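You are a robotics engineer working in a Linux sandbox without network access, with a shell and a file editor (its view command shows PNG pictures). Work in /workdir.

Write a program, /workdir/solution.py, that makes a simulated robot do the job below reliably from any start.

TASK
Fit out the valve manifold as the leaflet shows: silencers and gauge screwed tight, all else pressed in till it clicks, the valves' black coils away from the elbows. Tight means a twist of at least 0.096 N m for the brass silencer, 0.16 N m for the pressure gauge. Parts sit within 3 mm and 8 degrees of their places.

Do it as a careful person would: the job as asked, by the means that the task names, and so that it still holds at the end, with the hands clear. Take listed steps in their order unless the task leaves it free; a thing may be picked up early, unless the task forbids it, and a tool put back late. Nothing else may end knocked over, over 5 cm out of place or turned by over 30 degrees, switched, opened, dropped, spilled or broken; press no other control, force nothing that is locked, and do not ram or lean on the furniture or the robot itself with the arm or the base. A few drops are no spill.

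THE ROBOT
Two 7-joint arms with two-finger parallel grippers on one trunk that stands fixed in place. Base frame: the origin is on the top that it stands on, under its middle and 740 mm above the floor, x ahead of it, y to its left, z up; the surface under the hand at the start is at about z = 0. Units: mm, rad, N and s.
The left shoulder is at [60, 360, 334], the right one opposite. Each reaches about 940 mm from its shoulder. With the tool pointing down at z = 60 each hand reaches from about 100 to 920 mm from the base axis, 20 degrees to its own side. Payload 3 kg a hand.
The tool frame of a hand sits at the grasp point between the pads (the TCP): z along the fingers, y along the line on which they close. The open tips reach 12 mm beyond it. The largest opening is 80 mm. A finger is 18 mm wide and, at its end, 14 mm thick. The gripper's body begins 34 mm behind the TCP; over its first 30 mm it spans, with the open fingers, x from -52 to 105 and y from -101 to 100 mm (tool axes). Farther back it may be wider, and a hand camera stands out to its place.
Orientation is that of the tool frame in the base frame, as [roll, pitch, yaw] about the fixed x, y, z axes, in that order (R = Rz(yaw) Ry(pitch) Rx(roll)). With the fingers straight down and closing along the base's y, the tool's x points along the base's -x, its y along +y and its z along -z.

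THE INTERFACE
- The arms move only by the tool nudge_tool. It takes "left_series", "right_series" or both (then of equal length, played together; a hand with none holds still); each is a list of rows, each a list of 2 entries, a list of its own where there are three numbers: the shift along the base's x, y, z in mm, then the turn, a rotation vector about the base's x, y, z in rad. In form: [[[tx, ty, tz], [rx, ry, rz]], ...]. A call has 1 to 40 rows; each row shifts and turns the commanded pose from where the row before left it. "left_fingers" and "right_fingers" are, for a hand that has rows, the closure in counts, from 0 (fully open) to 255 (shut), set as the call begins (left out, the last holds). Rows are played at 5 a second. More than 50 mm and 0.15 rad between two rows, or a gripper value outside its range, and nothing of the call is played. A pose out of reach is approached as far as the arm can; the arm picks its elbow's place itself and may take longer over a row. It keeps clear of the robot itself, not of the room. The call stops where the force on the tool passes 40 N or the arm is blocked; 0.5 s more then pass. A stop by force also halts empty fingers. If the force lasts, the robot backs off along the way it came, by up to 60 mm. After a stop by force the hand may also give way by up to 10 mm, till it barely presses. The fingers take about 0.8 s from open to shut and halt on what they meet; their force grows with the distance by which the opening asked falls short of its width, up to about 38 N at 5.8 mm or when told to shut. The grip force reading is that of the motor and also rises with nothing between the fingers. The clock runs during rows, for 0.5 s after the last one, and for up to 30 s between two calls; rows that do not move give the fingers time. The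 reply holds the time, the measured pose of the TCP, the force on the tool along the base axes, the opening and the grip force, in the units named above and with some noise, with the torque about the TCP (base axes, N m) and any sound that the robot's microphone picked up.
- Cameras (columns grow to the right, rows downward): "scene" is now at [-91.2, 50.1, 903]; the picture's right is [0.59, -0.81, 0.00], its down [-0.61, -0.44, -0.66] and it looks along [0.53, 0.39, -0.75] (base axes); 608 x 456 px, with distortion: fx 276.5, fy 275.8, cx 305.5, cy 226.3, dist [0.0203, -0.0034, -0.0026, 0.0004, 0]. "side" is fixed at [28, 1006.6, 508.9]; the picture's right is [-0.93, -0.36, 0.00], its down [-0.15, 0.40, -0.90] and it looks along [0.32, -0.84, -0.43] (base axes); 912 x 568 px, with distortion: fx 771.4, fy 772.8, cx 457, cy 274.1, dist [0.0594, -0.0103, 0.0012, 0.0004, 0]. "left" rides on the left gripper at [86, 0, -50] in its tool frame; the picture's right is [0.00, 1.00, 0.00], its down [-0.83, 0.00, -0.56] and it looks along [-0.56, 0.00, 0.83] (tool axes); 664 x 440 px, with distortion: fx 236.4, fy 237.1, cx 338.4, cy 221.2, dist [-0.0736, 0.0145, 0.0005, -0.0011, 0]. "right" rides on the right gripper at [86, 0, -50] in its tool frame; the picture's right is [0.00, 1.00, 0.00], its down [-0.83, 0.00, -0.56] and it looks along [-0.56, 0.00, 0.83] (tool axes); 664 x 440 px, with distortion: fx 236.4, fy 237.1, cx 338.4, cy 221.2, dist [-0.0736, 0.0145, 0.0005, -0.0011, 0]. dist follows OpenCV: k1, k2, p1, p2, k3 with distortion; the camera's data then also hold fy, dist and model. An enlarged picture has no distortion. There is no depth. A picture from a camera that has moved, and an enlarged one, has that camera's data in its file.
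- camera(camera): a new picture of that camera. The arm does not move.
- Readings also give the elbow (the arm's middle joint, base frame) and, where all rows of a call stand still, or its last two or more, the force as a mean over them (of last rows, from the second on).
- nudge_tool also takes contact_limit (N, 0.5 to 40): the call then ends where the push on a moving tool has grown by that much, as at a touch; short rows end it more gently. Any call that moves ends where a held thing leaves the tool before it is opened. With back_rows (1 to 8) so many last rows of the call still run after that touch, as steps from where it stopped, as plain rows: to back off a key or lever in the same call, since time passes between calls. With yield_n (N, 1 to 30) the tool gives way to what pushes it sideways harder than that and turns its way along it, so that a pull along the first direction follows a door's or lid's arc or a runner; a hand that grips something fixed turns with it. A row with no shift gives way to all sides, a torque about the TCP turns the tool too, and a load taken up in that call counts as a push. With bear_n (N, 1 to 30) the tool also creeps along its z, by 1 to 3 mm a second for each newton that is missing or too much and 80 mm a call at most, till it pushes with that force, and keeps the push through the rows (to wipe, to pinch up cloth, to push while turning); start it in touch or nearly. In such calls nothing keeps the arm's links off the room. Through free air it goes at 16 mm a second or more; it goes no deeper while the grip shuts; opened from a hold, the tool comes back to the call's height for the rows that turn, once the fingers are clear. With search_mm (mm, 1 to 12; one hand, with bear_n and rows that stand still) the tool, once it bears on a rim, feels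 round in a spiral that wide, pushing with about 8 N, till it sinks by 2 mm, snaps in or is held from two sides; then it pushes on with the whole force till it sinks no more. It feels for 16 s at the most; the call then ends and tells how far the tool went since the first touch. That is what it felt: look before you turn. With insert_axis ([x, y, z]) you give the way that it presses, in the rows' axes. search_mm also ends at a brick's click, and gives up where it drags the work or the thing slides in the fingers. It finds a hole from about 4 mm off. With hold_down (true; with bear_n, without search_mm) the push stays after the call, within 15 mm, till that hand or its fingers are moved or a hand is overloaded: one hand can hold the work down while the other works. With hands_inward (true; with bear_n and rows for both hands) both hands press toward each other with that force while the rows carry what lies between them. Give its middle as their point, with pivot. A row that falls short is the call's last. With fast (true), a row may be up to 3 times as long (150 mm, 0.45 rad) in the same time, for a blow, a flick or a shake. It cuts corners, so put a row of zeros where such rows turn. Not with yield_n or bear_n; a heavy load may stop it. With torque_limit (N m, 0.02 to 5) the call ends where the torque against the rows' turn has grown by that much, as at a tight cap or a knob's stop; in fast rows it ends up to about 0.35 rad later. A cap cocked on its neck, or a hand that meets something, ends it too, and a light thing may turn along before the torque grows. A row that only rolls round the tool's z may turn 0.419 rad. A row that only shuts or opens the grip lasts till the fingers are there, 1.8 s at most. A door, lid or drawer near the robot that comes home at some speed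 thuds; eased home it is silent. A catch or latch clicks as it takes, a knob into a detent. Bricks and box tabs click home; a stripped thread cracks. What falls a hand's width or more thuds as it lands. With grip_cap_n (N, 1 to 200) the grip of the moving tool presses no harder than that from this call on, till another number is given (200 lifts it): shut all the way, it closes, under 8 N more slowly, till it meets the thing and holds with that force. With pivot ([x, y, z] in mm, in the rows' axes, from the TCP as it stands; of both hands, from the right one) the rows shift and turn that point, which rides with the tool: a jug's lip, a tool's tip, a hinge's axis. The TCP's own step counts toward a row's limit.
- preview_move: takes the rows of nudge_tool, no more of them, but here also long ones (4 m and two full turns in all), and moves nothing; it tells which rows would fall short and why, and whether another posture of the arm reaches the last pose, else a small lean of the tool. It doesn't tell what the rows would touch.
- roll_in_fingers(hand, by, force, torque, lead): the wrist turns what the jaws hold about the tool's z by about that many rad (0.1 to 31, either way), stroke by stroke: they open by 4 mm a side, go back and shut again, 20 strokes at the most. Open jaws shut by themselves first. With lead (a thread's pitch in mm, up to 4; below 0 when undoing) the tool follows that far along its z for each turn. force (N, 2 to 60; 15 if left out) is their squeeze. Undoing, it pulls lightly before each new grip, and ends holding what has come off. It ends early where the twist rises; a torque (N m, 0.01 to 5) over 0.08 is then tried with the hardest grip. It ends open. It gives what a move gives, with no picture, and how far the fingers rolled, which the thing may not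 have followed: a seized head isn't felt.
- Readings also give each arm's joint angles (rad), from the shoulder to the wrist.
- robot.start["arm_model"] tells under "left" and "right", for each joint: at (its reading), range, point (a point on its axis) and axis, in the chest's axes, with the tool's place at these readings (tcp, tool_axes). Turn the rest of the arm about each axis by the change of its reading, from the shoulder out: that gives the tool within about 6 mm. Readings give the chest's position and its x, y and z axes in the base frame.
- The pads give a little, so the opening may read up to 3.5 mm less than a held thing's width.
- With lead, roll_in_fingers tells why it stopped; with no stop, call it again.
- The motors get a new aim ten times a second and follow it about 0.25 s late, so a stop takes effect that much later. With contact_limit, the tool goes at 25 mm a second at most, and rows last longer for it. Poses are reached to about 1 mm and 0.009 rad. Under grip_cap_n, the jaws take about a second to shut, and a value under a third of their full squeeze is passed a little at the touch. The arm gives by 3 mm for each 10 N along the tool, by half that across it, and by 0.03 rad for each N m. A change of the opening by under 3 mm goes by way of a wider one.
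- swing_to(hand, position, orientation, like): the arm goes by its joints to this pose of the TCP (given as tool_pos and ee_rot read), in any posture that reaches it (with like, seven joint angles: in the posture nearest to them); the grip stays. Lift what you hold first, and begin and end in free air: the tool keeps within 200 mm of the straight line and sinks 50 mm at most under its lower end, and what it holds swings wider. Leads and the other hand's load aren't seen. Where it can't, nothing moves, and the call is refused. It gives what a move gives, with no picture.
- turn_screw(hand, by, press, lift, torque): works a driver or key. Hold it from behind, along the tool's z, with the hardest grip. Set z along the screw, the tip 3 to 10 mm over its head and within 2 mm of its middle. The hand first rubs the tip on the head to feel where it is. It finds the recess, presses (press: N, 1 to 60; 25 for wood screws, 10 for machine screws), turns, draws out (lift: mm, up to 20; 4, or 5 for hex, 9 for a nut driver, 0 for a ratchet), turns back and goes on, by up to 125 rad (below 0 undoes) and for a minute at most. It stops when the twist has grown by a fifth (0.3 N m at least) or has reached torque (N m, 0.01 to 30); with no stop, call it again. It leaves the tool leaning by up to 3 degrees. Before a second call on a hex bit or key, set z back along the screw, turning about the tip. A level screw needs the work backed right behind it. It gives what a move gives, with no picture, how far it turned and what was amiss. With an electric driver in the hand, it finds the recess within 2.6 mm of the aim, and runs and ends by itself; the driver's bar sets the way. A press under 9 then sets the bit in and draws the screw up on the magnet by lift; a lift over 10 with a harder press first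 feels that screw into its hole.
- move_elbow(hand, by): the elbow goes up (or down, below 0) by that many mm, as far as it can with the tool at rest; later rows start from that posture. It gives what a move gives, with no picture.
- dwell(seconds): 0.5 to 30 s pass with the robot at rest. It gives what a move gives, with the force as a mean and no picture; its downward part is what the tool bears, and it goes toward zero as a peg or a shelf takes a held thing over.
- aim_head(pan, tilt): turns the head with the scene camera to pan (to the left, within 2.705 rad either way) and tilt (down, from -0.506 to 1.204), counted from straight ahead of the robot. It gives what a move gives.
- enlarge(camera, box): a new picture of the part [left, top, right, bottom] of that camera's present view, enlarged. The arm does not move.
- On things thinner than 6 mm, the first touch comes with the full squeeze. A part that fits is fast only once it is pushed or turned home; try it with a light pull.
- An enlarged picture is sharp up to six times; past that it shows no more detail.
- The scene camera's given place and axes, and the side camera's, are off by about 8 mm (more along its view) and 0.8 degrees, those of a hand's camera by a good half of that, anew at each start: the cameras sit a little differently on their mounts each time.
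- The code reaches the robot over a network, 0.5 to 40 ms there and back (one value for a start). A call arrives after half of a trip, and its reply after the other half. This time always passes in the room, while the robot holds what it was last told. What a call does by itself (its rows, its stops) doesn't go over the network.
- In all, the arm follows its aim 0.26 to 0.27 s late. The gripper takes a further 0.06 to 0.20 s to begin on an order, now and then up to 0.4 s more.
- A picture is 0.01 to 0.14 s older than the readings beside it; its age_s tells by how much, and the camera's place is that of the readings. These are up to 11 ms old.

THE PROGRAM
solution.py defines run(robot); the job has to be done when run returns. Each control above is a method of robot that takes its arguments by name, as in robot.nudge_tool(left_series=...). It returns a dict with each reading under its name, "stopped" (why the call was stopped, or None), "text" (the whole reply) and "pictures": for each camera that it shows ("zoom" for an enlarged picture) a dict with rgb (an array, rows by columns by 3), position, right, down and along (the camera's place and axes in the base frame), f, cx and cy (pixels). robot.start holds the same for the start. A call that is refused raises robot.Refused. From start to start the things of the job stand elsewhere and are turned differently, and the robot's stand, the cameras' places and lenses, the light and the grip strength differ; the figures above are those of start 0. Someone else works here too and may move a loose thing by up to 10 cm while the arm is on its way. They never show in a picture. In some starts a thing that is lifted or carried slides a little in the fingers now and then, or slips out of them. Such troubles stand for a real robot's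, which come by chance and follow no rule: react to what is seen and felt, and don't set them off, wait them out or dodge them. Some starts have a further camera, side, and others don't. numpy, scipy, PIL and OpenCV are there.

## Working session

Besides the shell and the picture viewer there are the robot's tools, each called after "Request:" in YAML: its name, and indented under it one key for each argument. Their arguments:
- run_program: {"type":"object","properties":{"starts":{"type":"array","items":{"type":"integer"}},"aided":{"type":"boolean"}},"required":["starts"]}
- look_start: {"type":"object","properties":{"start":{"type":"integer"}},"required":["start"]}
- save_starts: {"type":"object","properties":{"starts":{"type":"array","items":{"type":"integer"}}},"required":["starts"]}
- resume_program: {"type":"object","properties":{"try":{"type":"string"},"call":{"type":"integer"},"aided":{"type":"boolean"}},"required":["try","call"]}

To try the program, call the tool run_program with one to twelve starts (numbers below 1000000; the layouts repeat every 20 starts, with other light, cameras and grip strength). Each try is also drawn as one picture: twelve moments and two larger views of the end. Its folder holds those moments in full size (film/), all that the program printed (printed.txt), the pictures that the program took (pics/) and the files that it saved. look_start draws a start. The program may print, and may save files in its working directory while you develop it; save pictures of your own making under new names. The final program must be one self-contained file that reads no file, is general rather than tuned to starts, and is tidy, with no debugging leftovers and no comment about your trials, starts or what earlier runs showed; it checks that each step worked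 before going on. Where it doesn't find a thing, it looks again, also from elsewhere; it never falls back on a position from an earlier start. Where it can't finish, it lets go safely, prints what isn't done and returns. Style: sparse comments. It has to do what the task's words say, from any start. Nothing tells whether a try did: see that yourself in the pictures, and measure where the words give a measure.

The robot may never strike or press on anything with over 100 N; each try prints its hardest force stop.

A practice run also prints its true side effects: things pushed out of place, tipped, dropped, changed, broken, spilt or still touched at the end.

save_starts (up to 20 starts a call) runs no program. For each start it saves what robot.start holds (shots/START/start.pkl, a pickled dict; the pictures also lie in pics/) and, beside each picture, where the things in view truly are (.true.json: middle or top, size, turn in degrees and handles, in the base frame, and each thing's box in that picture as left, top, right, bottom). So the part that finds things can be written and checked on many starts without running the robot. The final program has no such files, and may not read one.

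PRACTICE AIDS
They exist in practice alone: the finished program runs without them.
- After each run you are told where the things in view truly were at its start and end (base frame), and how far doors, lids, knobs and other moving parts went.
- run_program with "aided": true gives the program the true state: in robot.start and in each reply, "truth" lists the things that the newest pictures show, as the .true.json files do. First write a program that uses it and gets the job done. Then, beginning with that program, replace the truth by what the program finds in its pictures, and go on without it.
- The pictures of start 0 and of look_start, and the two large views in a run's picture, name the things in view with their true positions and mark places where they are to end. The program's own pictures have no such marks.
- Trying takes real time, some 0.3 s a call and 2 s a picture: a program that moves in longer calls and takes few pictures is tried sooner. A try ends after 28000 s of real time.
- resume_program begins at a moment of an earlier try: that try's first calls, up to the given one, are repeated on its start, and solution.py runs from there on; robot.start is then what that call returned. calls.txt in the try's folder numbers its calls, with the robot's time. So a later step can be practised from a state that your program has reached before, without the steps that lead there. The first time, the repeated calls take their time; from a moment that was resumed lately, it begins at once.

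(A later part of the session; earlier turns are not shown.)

```bash
cd /workdir && cat src/c_rig.py
```

```text
@functools.lru_cache(maxsize=8)
def smoothed(view):
    return cv2.GaussianBlur(view.rgb.astype(np.float32), (0, 0), 0.8)


class View:
    """An enlarged picture of a hand camera."""

    def __init__(self, picture, hand, rig):
        self.rgb, self.hand, self.tool, self.mounts = picture["rgb"], hand, rig.tool(hand), rig.mounts
        self.hands = [(rig.opening(h), rig.tool(h)) for h in HANDS]
        self.f, self.centre = picture["f"], np.array([picture["cx"], picture["cy"]])
        self.size = np.array(self.rgb.shape[1::-1])

    @property
    def pose(self):
        return self.tool @ self.mounts[self.hand]

    def scale(self, point):
        """Pixels to the millimetre at a point."""
        return self.f / max((point - self.pose[:3, 3]) @ self.pose[:3, 2], 1)

    def project(self, points, T=None):
        T = self.pose if T is None else T
        local = (points - T[:3, 3]) @ T[:3, :3]
        return local[..., :2] / np.maximum(local[..., 2:], 1) * self.f + self.centre

    def rays(self, pixels, T=None):
        T = self.pose if T is None else T
        flat = (pixels - self.centre) / self.f
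        return flat @ T[:3, :2].T + T[:3, 2]

    def on_plane(self, pixels, z, T=None):
        T = self.pose if T is None else T
        rays = self.rays(pixels, T)
        return T[:3, 3] + rays * (z - T[2, 3]) / np.minimum(rays[..., 2:], -1e-3)

    def shows(self, pixels, border=0):
        return ((pixels >= border) & (pixels <= self.size - 1 - border)).all(-1)


class Rig:
    """The robot with its readings, its pictures and its ways round what stands on the bench."""

    MAST = np.linspace([20, 0, 0], [-100, 0, 900], 12)
    SIDE_WALL = -505
    GIVE = np.array([0.15, 0.15, 0.3])
    PARKED = {"left": np.array([0.15, -0.45, 0, 0.95, 0, 1.3, 0]), "right": np.array([0, -0.45, 0, 0.95, 0, 1.3, 0])}

    def __init__(self, robot):
        self.robot, self.state = robot, robot.start
        chest = np.array(robot.start["chest position"])
        self.arms = {h: Arm(robot.start["arm_model"][h], chest) for h in HANDS}
        self.mounts = {h: CAMERA for h in HANDS}
        self.loads = {h: np.zeros((0, 3)) for h in HANDS}
        self.aims = {h: self.tool(h) for h in HANDS}
        self.furniture, self.floor, self.open_bench, self.clicked = None, None, None, False

    def call(self, name, **arguments):
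        try:
            reply = getattr(self.robot, name)(**arguments)
        except self.robot.Refused as refusal:
            raise Refusal(f"{name} was refused: {refusal}") from refusal
        TRUTH[0] = reply.get("truth")  # DEV
        NOTE(name, arguments, reply)  # DEV
        if "left_tool_pos" in reply:
            self.state = reply
        self.clicked |= any(word in str(reply.get("heard")) for word in ("snap", "click"))
        return reply

    def tool(self, hand):
        return pose(self.state[hand + "_tool_pos"],
                    Rotation.from_euler("xyz", self.state[hand + "_ee_rot"]).as_matrix())

    def joints(self, hand):
        return np.array(self.state[hand + "_joint angles"])

    def opening(self, hand):
        return self.state[hand + "_opening"]

    def force(self, hand):
        return np.array(self.state[hand + "_contact_force"])

    def unloaded(self, hand):
        """Where the tool would be without the force on it."""
        return shifted(self.tool(hand), -self.GIVE * self.force(hand))

    # ---- room for the arms

    def clearance(self, hand, q, other_q=None, at_work=False, hands_meet=False):
        """Free millimetres round the arm, beyond the margins, for each of the postures q.

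        The things near a hand that is at work, and a hand that it meets, are checked more finely elsewhere.
        """
        arm = self.arms[hand]
        centres, tools = arm.body(q)
        points = apply(tools, np.vstack([hand_skin(round(self.opening(hand)), 20), self.loads[hand]]))
        balls, radii = centres[:, LINK >= 2], RADIUS[LINK >= 2]
        other_q = self.joints(OTHER[hand]) if other_q is None else other_q
        others, other_tool = (a[0] for a in self.arms[OTHER[hand]].body(other_q[None]))
        others, other_radii = np.vstack([others, self.MAST]), np.r_[RADIUS, np.full(len(self.MAST), 70)]
        other_hand = np.vstack([PALM, fingers(self.opening(OTHER[hand])), [[[-35, -35, -20], [35, 35, 45]]]])
        local, alone = inverse(other_tool), at_work and not hands_meet
        spare = 25 if hands_meet else 3 if at_work else 15
        gaps = [arm.self_clearance(centres, tools) - 24,
                (balls[..., 2] - radii).min(1) - 75,
                (balls[..., 1] - radii).min(1) - self.SIDE_WALL,
                (self.furniture.query(balls, distance_upper_bound=150)[0] - radii).min(1) - spare,
                (distances(balls, others) - radii[:, None] - other_radii).min((1, 2)) - (6 if alone else 22),
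                (distances(points, others) - other_radii).min((1, 2)) - 26,
                (box_distance(apply(local, balls)[:, :, None], other_hand) - radii).min(1) - 26]
        if not at_work:
            gaps.append(self.floor.headroom(points) - 10)
        if not hands_meet:
            gaps.append(box_distance(apply(local, points), other_hand) - 15)
        GAPS[:] = gaps  # DEV
        return np.min(gaps, 0)

    def leeway(self, hand, q):
        """Free millimetres from tall things, beyond what a swinging arm may depart from its line."""
        centres, tools = self.arms[hand].body(q)
        points = apply(tools, hand_skin(round(self.opening(hand)), 20)[::3])
        links, skin = (self.furniture.query(p, distance_upper_bound=120)[0] for p in (centres[:, LINK >= 4], points))
        return np.minimum((links - RADIUS[LINK >= 4]).min(1) - 24, skin.min(1) - 36)

    def too_low(self, T, opening, load=np.zeros((0, 3))):
        """By how much a hand at T is under the height from which it can travel."""
        return 12 - self.floor.headroom(apply(T, np.vstack([hand_skin(round(opening), 20), load])))

    def escapes(self, hand, q):
        """Some postures that may lead out of a tight place: the tool shifted, or the whole arm raised."""
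        arm, count = self.arms[hand], 16
        shifts = (RNG.normal(0, 50, (count, 3)) + 60 * Z) * RNG.uniform(0.5, 2, (count, 1))
        near = arm.follow(shifted(arm.tcp(q), shifts), np.tile(q, (count, 1)))
        raised = q + RNG.random((6, 1)) * (self.PARKED[hand] - q) * (RNG.random((6, 7)) < [0.4, 1, 0.4, 0.6, 0, 0, 0])
        return RNG.permutation(np.vstack([near[np.isfinite(near[:, 0])], raised]))

    def straying(self, hand, q):
        """For postures (..., 7), the way from the tool to where a part is safely carried: low over the open bench."""
        places = self.arms[hand].tcp(q.reshape(-1, 7))[:, :3, 3].reshape(q.shape[:-1] + (3,))
        return np.clip(places, *self.open_bench) - places

    def route(self, hand, goal, direct):
        """Postures that lead to the goal through free air."""
        arm, start, loaded = self.arms[hand], self.joints(hand), len(self.loads[hand])
        rooms = [(room, np.minimum(room(hand, np.array([start, goal])) - 2, 0), rise)
                 for room, rise in ((self.clearance, 150), (self.leeway, 60))]

        def free(q):
            """Near the ends of the way, as little room will do as there is at them."""
            away = np.abs(q[:, None] - [start, goal]).max(2)
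            return np.all([room(hand, q) >= np.minimum(ends + rise * away, 8).min(1) for room, ends, rise in rooms], 0)

        def passable(a, b):
            q = np.linspace(a, b, int(np.abs(b - a).max() / 0.035) + 4)
            return all(free(q[k::4]).all() for k in (2, 0, 1, 3))

        def risk(a, b):
            return np.linalg.norm(self.straying(hand, np.linspace(a, b, 6)[1:-1]), axis=-1).mean(0) / 15

        nodes, known = np.array([start, goal]), {(0, 1): direct and passable(start, goal)}
        if known[0, 1] and (not loaded or risk(start, goal) < 0.5):
            return [goal]
        for spread in (0.15, 0.25, 0.35, 0.5, 0.7):
            q = start + RNG.random((60, 1)) * (goal - start) + RNG.normal(0, spread, (60, 7))
            low = arm.follow(shifted(arm.tcp(q), self.straying(hand, q)), q) if loaded else q[:0]
            q[:, 1] -= RNG.random(60) * 0.4
            for q in (self.escapes(hand, start), self.escapes(hand, goal), low[arm.slack(low).min(1) > 0.2],
                      np.clip(q, arm.low + 0.22, arm.high - 0.22)):
                nodes = np.vstack([nodes, q[free(q)][:14]])
            length = np.linalg.norm(nodes[:, None] - nodes, axis=2)
            plain = 0.4 + length + (length * [risk(q, nodes) for q in nodes] if loaded else 0)
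            for _ in range(60):
                # Where legs have been found blocked, short ones are tried first.
                blocked = np.bincount([k for edge in known if not known[edge] for k in edge], minlength=len(nodes))
                cost = plain + 0.15 * length * np.add.outer(blocked, blocked)
                for i, j in known:
                    cost[i, j] = cost[j, i] = plain[i, j] * known[i, j]
                before = dijkstra(cost, indices=1, return_predecessors=True)[1]
                if before[0] < 0:
                    break
                path = [0]
                while path[-1] != 1:
                    path.append(before[path[-1]])
                for edge in zip(path, path[1:]):
                    if edge not in known:
                        known[edge] = passable(*nodes[list(edge)])
                    if not known[edge]:
                        break
                else:
                    return list(nodes[path[1:]])
        raise Trouble("no free way for the arm")

    def swing(self, hand, q, T=None, retries=2):
        """Goes straight by the joints to the posture q; in legs, where the robot might choose another way."""
        arm, half = self.arms[hand], (self.joints(hand) + q) / 2
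        began = self.joints(hand)  # DEV
        way = arm.tcp(np.linspace(self.joints(hand), q, 9))
        bow = way - np.linspace(way[0], way[-1], 9)
        lean = np.linalg.norm(bow[:, 2, :3], axis=1).max() if len(self.loads[hand]) else 0
        if np.linalg.norm(bow[:, :3, 3], axis=1).max() < 150 and bow[:, 2, 3].min() > -35 and lean < 0.13:
            T = way[-1] if T is None else T
            try:
                reply = self.call("swing_to", hand=hand, position=T[:3, 3].tolist(), like=q.tolist(),
                                  orientation=Rotation.from_matrix(T[:3, :3]).as_euler("xyz").tolist())
            except Refusal:
                SAY("refused", hand, self.joints(hand), q, retries, self.joints(OTHER[hand]), __import__("sys").exc_info()[1])  # DEV
                if not retries and np.abs(self.joints(hand) - q).max() < 0.3:
                    return self.go(hand, T, speed=10)
                if not retries:
                    raise
                retries -= 1
            else:
                self.aims[hand] = self.tool(hand) if reply["stopped"] else T
                dev = self.joints(hand) - q  # DEV
                if np.abs(dev).max() > 0.35: print("  swing dev", hand, q.round(2), dev.round(2))  # DEV
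                if reply["stopped"]:
                    SAY("SWINGSTOP", hand, began.round(3).tolist(), q.round(3).tolist(), self.joints(hand).tolist(), self.joints(OTHER[hand]).tolist())  # DEV
                    raise Trouble(reply["stopped"])
                return
        self.swing(hand, half, None, retries)
        self.swing(hand, q, T, retries)

    def travel(self, hand, goal, T=None):
        """Brings the arm to the posture goal, whose tool pose is T."""
        low = self.too_low(self.tool(hand), self.opening(hand), self.loads[hand])
        if low > 5:
            self.nudge(hand, min(low, 90) * Z)
        for direct in (True, False, False):
            with contextlib.suppress(Refusal):
                for q in self.route(hand, goal, direct)[:-1]:
                    self.swing(hand, q)
                return self.swing(hand, goal, T)
        raise Trouble("the arm would not swing there")

    def choose(self, hand, poses, costs=0, margin=5, **options):
        """The handiest free posture for one of the tool poses: its index and joint angles."""
        arm = self.arms[hand]
        index, q = arm.postures(poses)
        if len(q):
            cost = (arm.awkwardness(q) + 0.35 * np.linalg.norm(q - self.joints(hand), axis=1)
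                    + np.broadcast_to(costs, len(poses))[index])
            order = np.argsort(cost)
            for batch in batches(order, 24):
                free = batch[self.clearance(hand, q[batch], **options) > margin]
                if len(free):
                    return index[free[0]], q[free[0]]
        raise Trouble("no free posture")

    def reach(self, hand, path, other_q=None, margin=0, **options):
        """A posture from which the arm can follow a short path of tool poses: its cost and joint angles."""
        arm = self.arms[hand]
        other_q = self.PARKED[OTHER[hand]] if other_q is None else other_q
        q = arm.postures(path[0][None])[1][:, None]
        for T in path[1:]:
            q = q[np.isfinite(q[:, -1, 0])]
            if len(q):
                q = np.concatenate([q, arm.follow(np.tile(T, (len(q), 1, 1)), q[:, -1])[:, None]], 1)
        q = q[(arm.slack(q) > 0.1).all((1, 2))]
        costs = arm.awkwardness(q).max(1) + 2 * np.maximum(np.abs(q[:, -1] - q[:, 0]).max(1) - 0.5, 0)
        order = np.argsort(costs)
        for batch in (order[:4], order[4::3]):
            if len(batch):
                free = self.clearance(hand, q[batch].reshape(-1, 7), other_q, at_work=True, **options)
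                free = free.reshape(len(batch), -1).min(1)
                total = np.where(free > margin, costs[batch] + np.maximum(15 - free, 0) / 10, np.inf)
                if np.isfinite(total.min()):
                    return total.min(), q[batch[total.argmin()], 0]
        return np.inf, None

    def arrive(self, hand, path, **options):
        """Brings a hand to the beginning of a path, in a posture from which it can follow it."""
        q = self.reach(hand, path, self.joints(OTHER[hand]), **options)[1]
        if q is None:
            raise Trouble("the arm cannot get there")
        self.travel(hand, q, path[0])

    # ---- short straight moves

    def move(self, hand, T, speed=30, rest=0, **options):
        """Takes the tool straight to T at speed mm a row, and then rests for some rows."""
        step = difference(self.aims[hand], T)
        n = int(np.ceil(max(np.linalg.norm(step[:3]) / speed, np.linalg.norm(step[3:]) / 0.12, 1e-6)))
        n = min(n, 40 - rest)
        rows = [(step / n).reshape(2, 3).tolist()] * n + [[[0, 0, 0], [0, 0, 0]]] * rest
        reply = self.call("nudge_tool", **{hand + "_series": rows}, **options)
        short = any("out of reach" in key for key in reply)
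        if reply["stopped"] or short:
            T = self.tool(hand)
        elif "bear_n" in options:
            T = self.unloaded(hand)
        self.aims[hand] = T
        return reply

    def go(self, hand, T, **options):
        """A straight move that should meet nothing."""
        reply = self.move(hand, T, **options)
        if reply["stopped"] or gap(self.tool(hand), T)[0] > 4:
            raise Trouble(f"the hand did not get there: {reply['stopped']}")

    def set_fingers(self, hand, opening):
        self.nudge(hand, np.zeros(3), **{hand + "_fingers": int(np.clip(round(255 * (1 - opening / 80)), 0, 255))})

    def nudge(self, hand, by, **options):
        return self.move(hand, shifted(self.aims[hand], by), **options)

    def bear(self, hand, force, **options):
        return self.nudge(hand, np.zeros(3), rest=12, bear_n=force, insert_axis=[0, 0, -1], **options)

    def ease(self, hand):
        """Takes most of the push off a tool; by steps, so that it never pulls."""
        for _ in range(6):
            if self.force(hand)[2] > 4:
                self.nudge(hand, 0.45 * self.GIVE * self.force(hand), rest=1)
        self.aims[hand] = self.unloaded(hand)

    def withdraw(self, hand, path):
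        """Goes back along a path, from wherever near its end the tool is."""
        self.nudge(hand, (path[1] - path[2])[:3, 3], speed=8)
        self.nudge(hand, (path[0] - path[1])[:3, 3])

    def roll(self, hand, **options):
        reply = self.call("roll_in_fingers", hand=hand, **options)
        self.aims[hand] = self.tool(hand)
        return reply["stopped"]

    # ---- pictures

    def picture(self, hand, point, width):
        """An enlarged picture that is about width mm wide round a point."""
        lens = self.robot.start["pictures"][hand]
        size = np.array(lens["rgb"].shape[1::-1])
        local = apply(inverse(self.tool(hand) @ self.mounts[hand]), np.array([point], float))[0]
        flat = local[:2] / local[2]
        r2 = flat @ flat
        middle = flat * (1 + lens["dist"][0] * r2 + lens["dist"][1] * r2 ** 2) * lens["f"]
        half = size / 2 * np.clip(width * lens["f"] / local[2] / size[0], 1 / 6, 1)
        middle = np.clip(middle + [lens["cx"], lens["cy"]], half, size - half)
        return self.enlarge(hand, np.r_[middle - half, middle + half])

    def enlarge(self, hand, box):
        box = np.round(box).astype(int).tolist()
        zoom = self.call("enlarge", camera=hand, box=box)["pictures"]["zoom"]
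        view = View(zoom, hand, self)
        keep(view, TAG[0], q=[self.joints(h) for h in HANDS], time=self.state["time"], truth=TRUTH[0])  # DEV
        return view

    def face(self, hand, point, eyes, costs=0, askew=0):
        """Brings a camera to one of the eyes, with a point in view and askew degrees off its axis."""
        turns = np.array([pointing_down(yaw) @ turn(Y, pitch) @ turn(X, roll)
                          for yaw in range(0, 360, 30) for pitch in (-25, 0, 25) for roll in (-25, 0, 25)])
        costs = np.repeat(np.broadcast_to(costs, len(eyes)), len(turns))
        eyes, turns = np.repeat(eyes, len(turns), 0), np.tile(turns, (len(eyes), 1, 1))
        sight = ((point - eyes)[:, None] @ turns @ CAMERA[:3, :3])[:, 0]
        across, below = np.degrees(np.arctan2(sight[:, :2].T, sight[:, 2]))
        good = (np.abs(across - askew) < 20) & (below > -26) & (below < 3)
        poses = pose(eyes - turns @ CAMERA[:3, 3], turns)[good]
        i, q = self.choose(hand, poses, (costs + 1.5 * (1 + turns[:, 2, 2]) + np.abs(across - askew) / 60)[good], 10)
        self.travel(hand, q, poses[i])

    def look(self, hand, point, eyes, width, *preferences):
        self.face(hand, point, eyes, *preferences)
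        return self.picture(hand, point, width)

    def sweep(self, hand, eye, region):
        """Up to four pictures of a region of the bench from about the eye."""
        tried = list(itertools.product((0, 60, 120), (0, 180, 30, -30, 90, -90), (30, 15)))
        turns = np.array([pointing_down(yaw) @ turn(Y, pitch) for _, yaw, pitch in tried])
        poses = pose(eye + np.outer([out for out, _, _ in tried], X) - turns @ CAMERA[:3, 3], turns)
        costs = [out / 25 + 3 * abs(np.sin(np.radians(yaw))) + (pitch < 30) for out, yaw, pitch in tried]
        i, q = self.choose(hand, poses, costs, 10)
        self.travel(hand, q, poses[i])
        lens = self.robot.start["pictures"][hand]
        whole, views = View(lens, hand, self), []
        for corner in itertools.product((0.14, 0.49), (0.02, 0.36)):
            covered = whole.on_plane((corner + RNG.random((200, 2)) * 0.37) * whole.size, 0)
            if ((covered > region[0]) & (covered < region[1]))[:, :2].all(1).mean() > 0.2:
                views.append(self.enlarge(hand, np.r_[corner, np.add(corner, 0.37)] * np.tile(whole.size, 2)))
        return views

    def park(self, hand):
        """Takes an arm up and out of the other's way."""
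        if gap(self.tool(hand), self.arms[hand].tcp(self.PARKED[hand])[0])[0] > 30:
            self.travel(hand, self.PARKED[hand])
```

```bash
cd /workdir && cat src/i_job.py
```

```text
# ---------------------------------------------------------------- the job

def unspun(kind, T, like):
    """The pose T of a round part, turned about its axis to match another."""
    if kind.repeat == 360:
        return T
    return T @ pose(R=turn(Z, np.degrees(angle_about(T[:3, 2], T[:3, 0], like[:3, 0]))))


class Job:
    """One part at a time is held: by this hand, with this grip."""

    def __init__(self, robot):
        self.rig = Rig(robot)
        self.world = World(self.rig)
        self.part = self.hand = self.grip = self.lay_up = self.lost = self.visit = None
        self.looks, self.setbacks = [], 0

    def work(self):
        for attempt in range(3):
            with contextlib.suppress(Trouble):
                self.world.begin()
                break
        else:
            raise Hopeless("the manifold could not be measured")
        for _ in range(3):
            for kind, hole in STEPS:
                self.fit(kind, hole)
            if self.review():
                return

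    def fit(self, kind, hole):
        """One step of the leaflet, from whatever state it is in."""
        for _ in range(30):
            standing = self.world.occupant(hole)
            if standing and standing.fast:
                return
            try:
                self.visit = None
                if self.part:
                    self.carry_on(hole)
                elif self.lost is not None:
                    point, self.lost = self.lost, None
                    self.world.look_round(point)
                elif standing:
                    self.fasten(standing)
                else:
                    self.fetch(kind, hole)
            except (Trouble, ValueError) as trouble:
                print(f"{kind.name}: {trouble}")
                SAY("TROUBLE", trouble, "" if isinstance(trouble, Trouble) else __import__("traceback").format_exc())  # DEV
                save()  # DEV
                self.recover()
        raise Hopeless(f"the {kind.name} could not be fitted")

    def recover(self):
        """A part that is gone will be looked for; one that gives trouble twice will be put down."""
        if self.visit:
            self.world.mishaps.append(self.visit)
        if not self.part:
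            return
        self.rig.set_fingers(self.hand, 0)
        self.looks, self.setbacks = [], self.setbacks + 1
        if self.rig.opening(self.hand) < 3:
            self.lost = self.rig.tool(self.hand)[:3, 3] * [1, 1, 0]
            self.world.parts.remove(self.part)
            self.release(30)
        elif self.setbacks > 1 and self.lay_up is None:
            self.lay_up = top_side(self.part.kind, self.grip)

    def approach(self, visit, empty):
        """Brings a hand to the beginning of its path, with the other one out of the way."""
        self.visit = visit
        self.rig.park(OTHER[visit.hand])
        if empty:
            self.rig.set_fingers(visit.hand, visit.opening)
        self.rig.arrive(visit.hand, visit.path)

    # ---- holding

    def held_pose(self):
        return self.rig.tool(self.hand) @ inverse(self.grip.pose)

    def hold(self, part, hand, grip):
        self.part, self.hand, self.grip, self.looks, part.pose = part, hand, grip, [], None
        self.rig.loads = {hand: apply(inverse(grip.pose), part.kind.skin), OTHER[hand]: np.zeros((0, 3))}

    def release(self, opening):
        self.rig.loads[self.hand] = np.zeros((0, 3))
        self.part, self.lay_up, self.setbacks = None, None, 0
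        self.rig.set_fingers(self.hand, opening)

    def held_sight(self, hand):
        return self.world.sight(self.rig.picture(hand, self.part.kind.centre(self.held_pose()), 120), backdrop=False)

    def glance(self, sight):
        """How the held part looks to its own hand's camera: a pose in the tool's frame and its mark."""
        tool = self.rig.tool(self.hand)
        T, merit = mark(self.part.kind, self.held_pose(), [sight], reaches=(3, 2, 1.2, 0.7, 0.5),
                        stiffness=(0.7, 1.5, 0.7, 1, 1, 0.7), axes=tool[:3, :3])
        return inverse(tool) @ unspun(self.part.kind, T, self.held_pose()), merit

    def verify(self):
        """Whether the part still sits in the fingers as it was measured; if not, it is measured anew."""
        self.feel()
        TAG[0] = "glance"  # DEV
        if self.looks:
            T, merit = self.glance(self.held_sight(self.hand))
            SAY(" glance", merit, self.looks[-1][1], local(self.looks[-1][0], T, np.eye(3)))  # DEV
            if any(np.less(gap(T, U), (1.2, 3)).all() and merit > good - 0.3 for U, good in self.looks):
                return True
            self.looks.append((T, merit))
        self.show()
        self.measure()
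        return False

    def feel(self):
        if self.rig.opening(self.hand) < 3:
            raise Trouble("the part has slipped out of the fingers")

    def show(self):
        """Brings the other hand's camera to the held part, and if need be the part to the middle."""
        rig, hand = self.rig, self.hand
        ways = np.array([direction(azimuth, tilt) for azimuth in range(0, 360, 20) for tilt in (50, 68)])
        for in_place in (True, False):
            if not in_place:
                R = rig.tool(hand)[:3, :3]
                middle = np.array([pose([x, 0, 170], turn(Z, yaw) @ R) for x in (340, 400) for yaw in range(0, 360, 30)])
                rig.travel(hand, rig.choose(hand, middle, middle[:, 0, 3] / 60)[1])
            local, centre = ways @ rig.tool(hand)[:3, :3], self.part.kind.centre(self.held_pose())
            costs = 4 * np.abs(np.abs(local[:, 1]) - 0.65) + 8 * np.maximum(-local[:, 2] - 0.45, 0)
            with contextlib.suppress(Trouble):
                return rig.face(OTHER[hand], centre, np.vstack([centre + ways[costs < 2] * far for far in (280, 350)]),
                                np.r_[costs[costs < 2], costs[costs < 2] + 1])
        raise Trouble("the other hand cannot look at the part")

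    def measure(self):
        """Finds from both hands' cameras how the part sits in the fingers."""
        self.feel()
        kind, expected, tool = self.part.kind, self.held_pose(), self.rig.tool(self.hand)
        TAG[0] = "held"  # DEV
        sights = [self.held_sight(hand) for hand in (self.hand, OTHER[self.hand])]
        T, merit = fit_held(kind, expected, sights, tool)
        SAY("held", describe(kind, T), merit, self.rig.opening(self.hand))  # DEV
        if merit < 0.7:
            raise Trouble("the part is not seen clearly in the fingers")
        T = unspun(kind, T, expected)
        unchanged = self.looks * bool(np.less(gap(expected, T), (0.7, 2)).all())
        self.hold(self.part, self.hand, Grip(inverse(T) @ tool, self.grip.width))
        self.looks = unchanged + [self.glance(sights[0])]

    def descend(self, visit):
        """Follows a visit's path down with empty fingers and shuts them."""
        rig, hand = self.rig, visit.hand
        rig.move(hand, visit.path[1], contact_limit=6)
        for _ in range(2):
            if gap(rig.tool(hand), visit.path[1])[0] < 38 and gap(rig.tool(hand), visit.path[2])[0] > 2:
                rig.move(hand, visit.path[2], speed=4, rest=1, contact_limit=4)
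        if gap(rig.tool(hand), visit.path[2])[0] > 3:
            rig.move(hand, visit.path[0])
            raise Trouble("the fingers met something")
        rig.set_fingers(hand, 0)

    # ---- taking

    def fetch(self, kind, hole):
        """Takes the handiest part of a kind, or else a part that is in its way."""
        world = self.world
        world.complete(kind)
        if self.forestall(hole):
            return
        visit, rough, part = min(((*Planner(world, part, hole).fetching(), part) for part in world.loose(kind)),
                                 key=lambda option: option[0].cost)
        if visit.hand:
            return self.pick(part, visit, rough)
        for part in world.loose(kind):
            places = np.array([kind.centre(part.pose), world.seat(hole)[:3, 3]])
            near = sorted((other for other in world.loose() if other is not part),
                          key=lambda other: distances(apply(other.pose, other.kind.skin), places).min())
            for count, other in enumerate(near[:4], 1):
                if Planner(world, part, hole, near[:count]).fetching()[0].hand:
                    visit, rough = Planner(world, other).fetching()
                    if visit.hand:
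                        return self.pick(other, visit, rough, aside=True)
        if all(part.hemmed_in > 3 for part in world.loose(kind)):
            raise Hopeless(f"no hand can get at the {kind.name}")
        for part in world.loose(kind):
            part.hemmed_in += 1
            world.inspect(part)
        raise Trouble("there is no room for the hand")

    def forestall(self, hole):
        """Takes away a part that would be hemmed in once this hole and the next are filled; whether there was one."""
        world = self.world
        for part in world.loose():
            earlier = list(itertools.takewhile(lambda step: step[0] is not part.kind, STEPS))
            near = np.linalg.norm(part.pose[:3, 3] - world.seat(hole)[:3, 3]) < 110
            if near and any(k == hole for _, k in earlier):
                gone = [other for kind, _ in earlier for other in world.loose(kind)]
                later = Planner(world, part, gone=gone, done=earlier)
                cost = later.fetching()[0].cost
                visit, rough = Planner(world, part).fetching() if cost > later.detour + 6 else (NO_WAY, False)
                SAY(" ahead", part.kind.name, cost, visit.cost)  # DEV
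                if visit.cost + 2.5 < cost:
                    self.pick(part, visit, rough, aside=True)
                    return True
        return False

    def pick(self, part, visit, rough, aside=False):
        rig, world, hand, kind = self.rig, self.world, visit.hand, part.kind
        SAY("pick", describe(kind, part.pose), hand, visit.cost, visit.grip.width, visit.opening, tilt_of(visit.path[2]), rough, aside)  # DEV
        self.approach(visit, True)
        TAG[0] = "hover"  # DEV
        seen = world.sight(rig.picture(hand, kind.centre(part.pose), 130), [part])
        T, merit = mark(kind, part.pose, [seen], stiffness=(1, 1, 3, 3, 3, 1))
        SAY(" hover", merit, local(part.pose, T, np.eye(3)))  # DEV
        if (merit < 0.7 or gap(T, part.pose)[0] > 2) and not part.doubted:
            return self.check(part)
        try:
            self.descend(visit)
        except Trouble:
            self.check(part)
            raise
        if rig.opening(hand) < 3:
            rig.set_fingers(hand, visit.opening)
            rig.move(hand, visit.path[0])
            self.check(part)
            raise Trouble("the fingers shut on nothing")
        up, width = part.pose[2, :3], rig.opening(hand) + 1
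        self.hold(part, hand, Grip(inverse(part.pose) @ rig.tool(hand), width if rough else visit.grip.width))
        world.update()
        if rough or aside:
            self.lay_up = up if rough else top_side(kind, self.grip)
        rig.withdraw(hand, visit.path)
        rig.nudge(hand, max(rig.too_low(rig.aims[hand], width, rig.loads[hand]), 0) * Z)

    def check(self, part):
        """Has another close look at a loose part, which may have been moved."""
        before = part.pose
        if self.world.inspect(part):
            part.doubted = gap(before, unspun(part.kind, part.pose, before))[0] < 2
        else:
            self.lost = part.kind.centre(before) * [1, 1, 0]

    # ---- the three ways on

    def carry_on(self, hole):
        if not self.looks and self.setbacks < 3:
            self.verify()
        planner = Planner(self.world, self.part, hole)
        if self.lay_up is None:
            seating = planner.seating(self.hand, self.grip)
            passing = planner.passing(self.hand, self.grip) if seating.cost > 6 else NO_WAY
            SAY("onward", seating.cost, passing.cost)  # DEV
            if seating.cost <= min(passing.cost, planner.detour):
                return self.insert(seating, hole)
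            if passing.cost <= planner.detour:
                give, take = planner.meeting(self.hand, self.grip, passing.grip)
                if give.hand:
                    return self.hand_over(give, take)
            self.lay_up = top_side(self.part.kind, self.grip)
        self.put_down(planner.putting(self.hand, self.grip, self.lay_up))

    def put_down(self, visit):
        rig, part, hand = self.rig, self.part, self.hand
        if not visit.hand:
            raise Trouble("no place to put the part down")
        SAY("put", visit.cost, visit.path[2][:3, 3])  # DEV
        self.approach(visit, False)
        if self.looks and not self.verify():
            return
        rig.move(hand, visit.path[1], contact_limit=6)
        if gap(rig.tool(hand), visit.path[1])[0] < 5:
            rig.move(hand, shifted(visit.path[2], -1.5 * Z), speed=3, rest=1, contact_limit=3)
        self.feel()
        rig.move(hand, rig.tool(hand))
        part.pose, part.moves, part.doubted = self.held_pose(), part.moves + 1, False
        self.release(max(visit.opening, rig.opening(hand) + 10))
        self.world.update()
        rig.move(hand, visit.path[1], speed=8)
        self.check(part)

    def hand_over(self, give, take):
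        rig, giver, taker = self.rig, give.hand, take.hand
        SAY("pass", give.cost, take.grip.width, take.grip.pose[:3, 3], take.grip.pose[:3, 2])  # DEV
        self.approach(give, False)
        rig.set_fingers(taker, take.opening)
        try:
            rig.arrive(taker, take.path, hands_meet=True)
            self.measure()
            if pass_gap(self.grip, take.grip, 4) < 1:
                raise Trouble("the part has slid in the fingers")
            self.descend(take._replace(path=drawn_back(self.held_pose() @ take.grip.pose, np.array([70, 35, 0]))))
            SAY(" taken", rig.opening(taker), rig.force(taker))  # DEV
            if abs(rig.opening(taker) + 1 - take.grip.width) > 4:
                rig.set_fingers(taker, take.opening)
                rig.move(taker, take.path[0])
                raise Trouble("the other hand did not get hold of the part")
            grip = Grip(inverse(self.held_pose()) @ rig.tool(taker), take.grip.width)
            rig.set_fingers(giver, give.opening)
            self.hold(self.part, taker, grip)
            rig.move(giver, drawn_back(rig.tool(giver), 70), speed=8)
            self.measure()
        finally:
            rig.park(OTHER[self.hand])

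    def insert(self, visit, hole):
        rig, part, hand, kind = self.rig, self.part, self.hand, self.part.kind
        SAY("insert", hand, visit.cost, visit.opening, tilt_of(visit.path[2]), visit.grip.pose[:3, 3])  # DEV
        self.approach(visit, False)
        if not self.verify():
            return
        rig.go(hand, visit.path[1])
        seat = unspun(kind, self.world.seat(hole), self.held_pose())
        T = seat @ self.grip.pose
        rig.go(hand, shifted(T, (kind.stem + 4) * Z), speed=8, rest=2)
        rig.clicked = False
        self.set_in(T)
        self.press(hand, [5] if kind.torque else [19, 25], T[2, 3])
        fast = coaxial(self.grip) and self.screw(hand, kind) if kind.torque else rig.clicked
        part.pose, part.hole = seat, hole
        self.release(max(visit.opening, rig.opening(hand)))
        self.confirm(part, visit, fast)

    def set_in(self, T):
        """Lowers the held part till its stem is in the hole; T is the tool's pose with the part seated."""
        rig, hand, kind = self.rig, self.hand, self.part.kind

        def sunk():
            return kind.stem - (rig.tool(hand)[2, 3] - T[2, 3])

        rig.move(hand, shifted(T, 4 * Z), speed=1.5, contact_limit=4)
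        SAY(" lowered", sunk(), rig.force(hand))  # DEV
        for feeling in ({"yield_n": 1}, {"search_mm": 4}):
            if sunk() < min(kind.entry - 1, 4):
                rig.bear(hand, 8, **feeling)
                SAY(" searched", sunk(), rig.force(hand), local(T, rig.tool(hand), np.eye(3)), feeling)  # DEV
        if rig.opening(hand) < 3 or sunk() < kind.entry / 2:
            rig.nudge(hand, 35 * Z, speed=8)
            raise Trouble("the part did not go into its hole")

    def press(self, hand, forces, seated):
        """Presses down, giving way sideways, till it clicks; gives how far the tool is above its seated height."""
        rig = self.rig
        for force in forces:
            if not rig.clicked:
                rig.bear(hand, force, yield_n=2)
                SAY(" pressed", rig.force(hand), rig.tool(hand)[2, 3] - seated, rig.clicked)  # DEV
        high = rig.tool(hand)[2, 3] - seated
        rig.ease(hand)
        SAY(" eased", rig.force(hand), rig.tool(hand)[2, 3] - seated)  # DEV
        return high

    def screw(self, hand, kind):
        """Rolls a part home; whether it came up tight."""
        start = self.rig.tool(hand)
        for _ in range(8):
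            stopped = self.rig.roll(hand, by=31, force=15, torque=1.3 * kind.torque, lead=kind.lead)
            if np.linalg.norm(difference(start, self.rig.tool(hand))[:2]) > 4:
                break
            if stopped:
                return "rose to the torque" in stopped
        return False

    # ---- in the hole

    def confirm(self, part, visit, fast):
        """Lifts the hand and looks how the part stands in its hole."""
        self.rig.withdraw(visit.hand, visit.path)
        TAG[0] = "judge"  # DEV
        view = self.rig.picture(visit.hand, part.kind.centre(part.pose), 130)
        self.judge(part, fast, [view], 7 if part.refits else 5)

    def judge(self, part, fast, views, degrees):
        """A part counts as fast only if it is also seen to sit right; if it isn't seen, it counts as loose."""
        world, kind, seat = self.world, part.kind, self.world.seat(part.hole)
        starts = [seat @ pose(up * Z, turn(Z, yaw)) for up in (0, 3, 6) for yaw in (0, 10, -10, 25, -25)]

        def faults(T):
            return np.greater([T[2, 3] - seat[2, 3], gap(seat, unspun(kind, T, seat))[1]], [1.7, degrees])

        for close in (False, True):
            for _ in range(2 * close):
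                views = views + [world.close_view(part, views)]
            sights = [world.sight(view, [part]) for view in views]
            T, merit = max((mark(kind, T, sights, stiffness=(1.5, 1.5, 0.3, 5, 5, 0.1)) for T in starts),
                           key=lambda fitted: fitted[1] - 0.12 * fast * faults(fitted[0]).any())
            SAY(" judged", describe(kind, T), merit, T[2, 3] - seat[2, 3], faults(T), fast)  # DEV
            right = merit > 0.6 and not faults(T).any()
            if right:
                break
        part.pose, part.fast = seat if fast and right else T, fast and right
        if merit < 0.6 or faults(T)[1]:
            part.hole, part.refits = None, part.refits + 1
            self.check(part)
        world.update()

    def fasten(self, part):
        """Screws tight, or presses in with the fingertips, a part that stands in its hole."""
        rig, kind = self.rig, part.kind
        visit = Planner(self.world, part, part.hole).fastening()
        if not visit.hand:
            raise Trouble("there is no room to fasten it")
        hand = visit.hand
        SAY("fasten", describe(kind, part.pose), hand, visit.cost)  # DEV
        part.tries[hand] += 1
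        self.approach(visit, True)
        if kind.torque:
            self.descend(visit)
            fast = self.screw(hand, kind)
            rig.set_fingers(hand, visit.opening)
        else:
            rig.clicked = False
            rig.move(hand, shifted(visit.path[2], 2 * Z), speed=8, contact_limit=4)
            high = self.press(hand, (22, 30), (self.world.seat(part.hole) @ visit.grip.pose)[2, 3])
            fast = rig.clicked or part.tries.total() > 1 and high < 1.3
        self.confirm(part, visit, fast)

    def review(self):
        """Looks the whole manifold over once more; whether all is in place."""
        rig, world, views = self.rig, self.world, []
        hand = world.hands_for(world.site)[0]
        rig.park(OTHER[hand])
        TAG[0] = "review"  # DEV
        for y, azimuth in itertools.product((60, -40), (150, 300)):
            point = world.plate[:3, 3] + [0, y, 15]
            eyes = np.array([point + direction(azimuth + off, 30) * 230 for off in (0, 30, -30, 60, -60)])
            with contextlib.suppress(Trouble):
                views.append(rig.look(hand, point, eyes, 230, np.arange(5) / 2))
        for part in [part for part in world.parts if part.fast]:
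            with contextlib.suppress(Trouble):
                self.judge(part, True, views, 7)
        return not self.undone()

    def undone(self):
        return [kind.name for kind, hole in STEPS if not getattr(self.world.occupant(hole), "fast", False)]

    def finish(self):
        with contextlib.suppress(Trouble):
            if self.part:
                up = top_side(self.part.kind, self.grip)
                self.put_down(Planner(self.world, self.part).putting(self.hand, self.grip, up))
        for hand in HANDS:
            with contextlib.suppress(Trouble):
                self.rig.park(hand)


def run(robot):
    job = Job(robot)
    JOB.append(job)  # DEV
    try:
        job.work()
    except Hopeless as reason:
        print(f"Giving up: {reason}.")
    finally:  # DEV
        save()  # DEV
    job.finish()
    print("Not fitted: " + ", ".join(job.undone()) if job.undone() else "The manifold is fitted out.")
```

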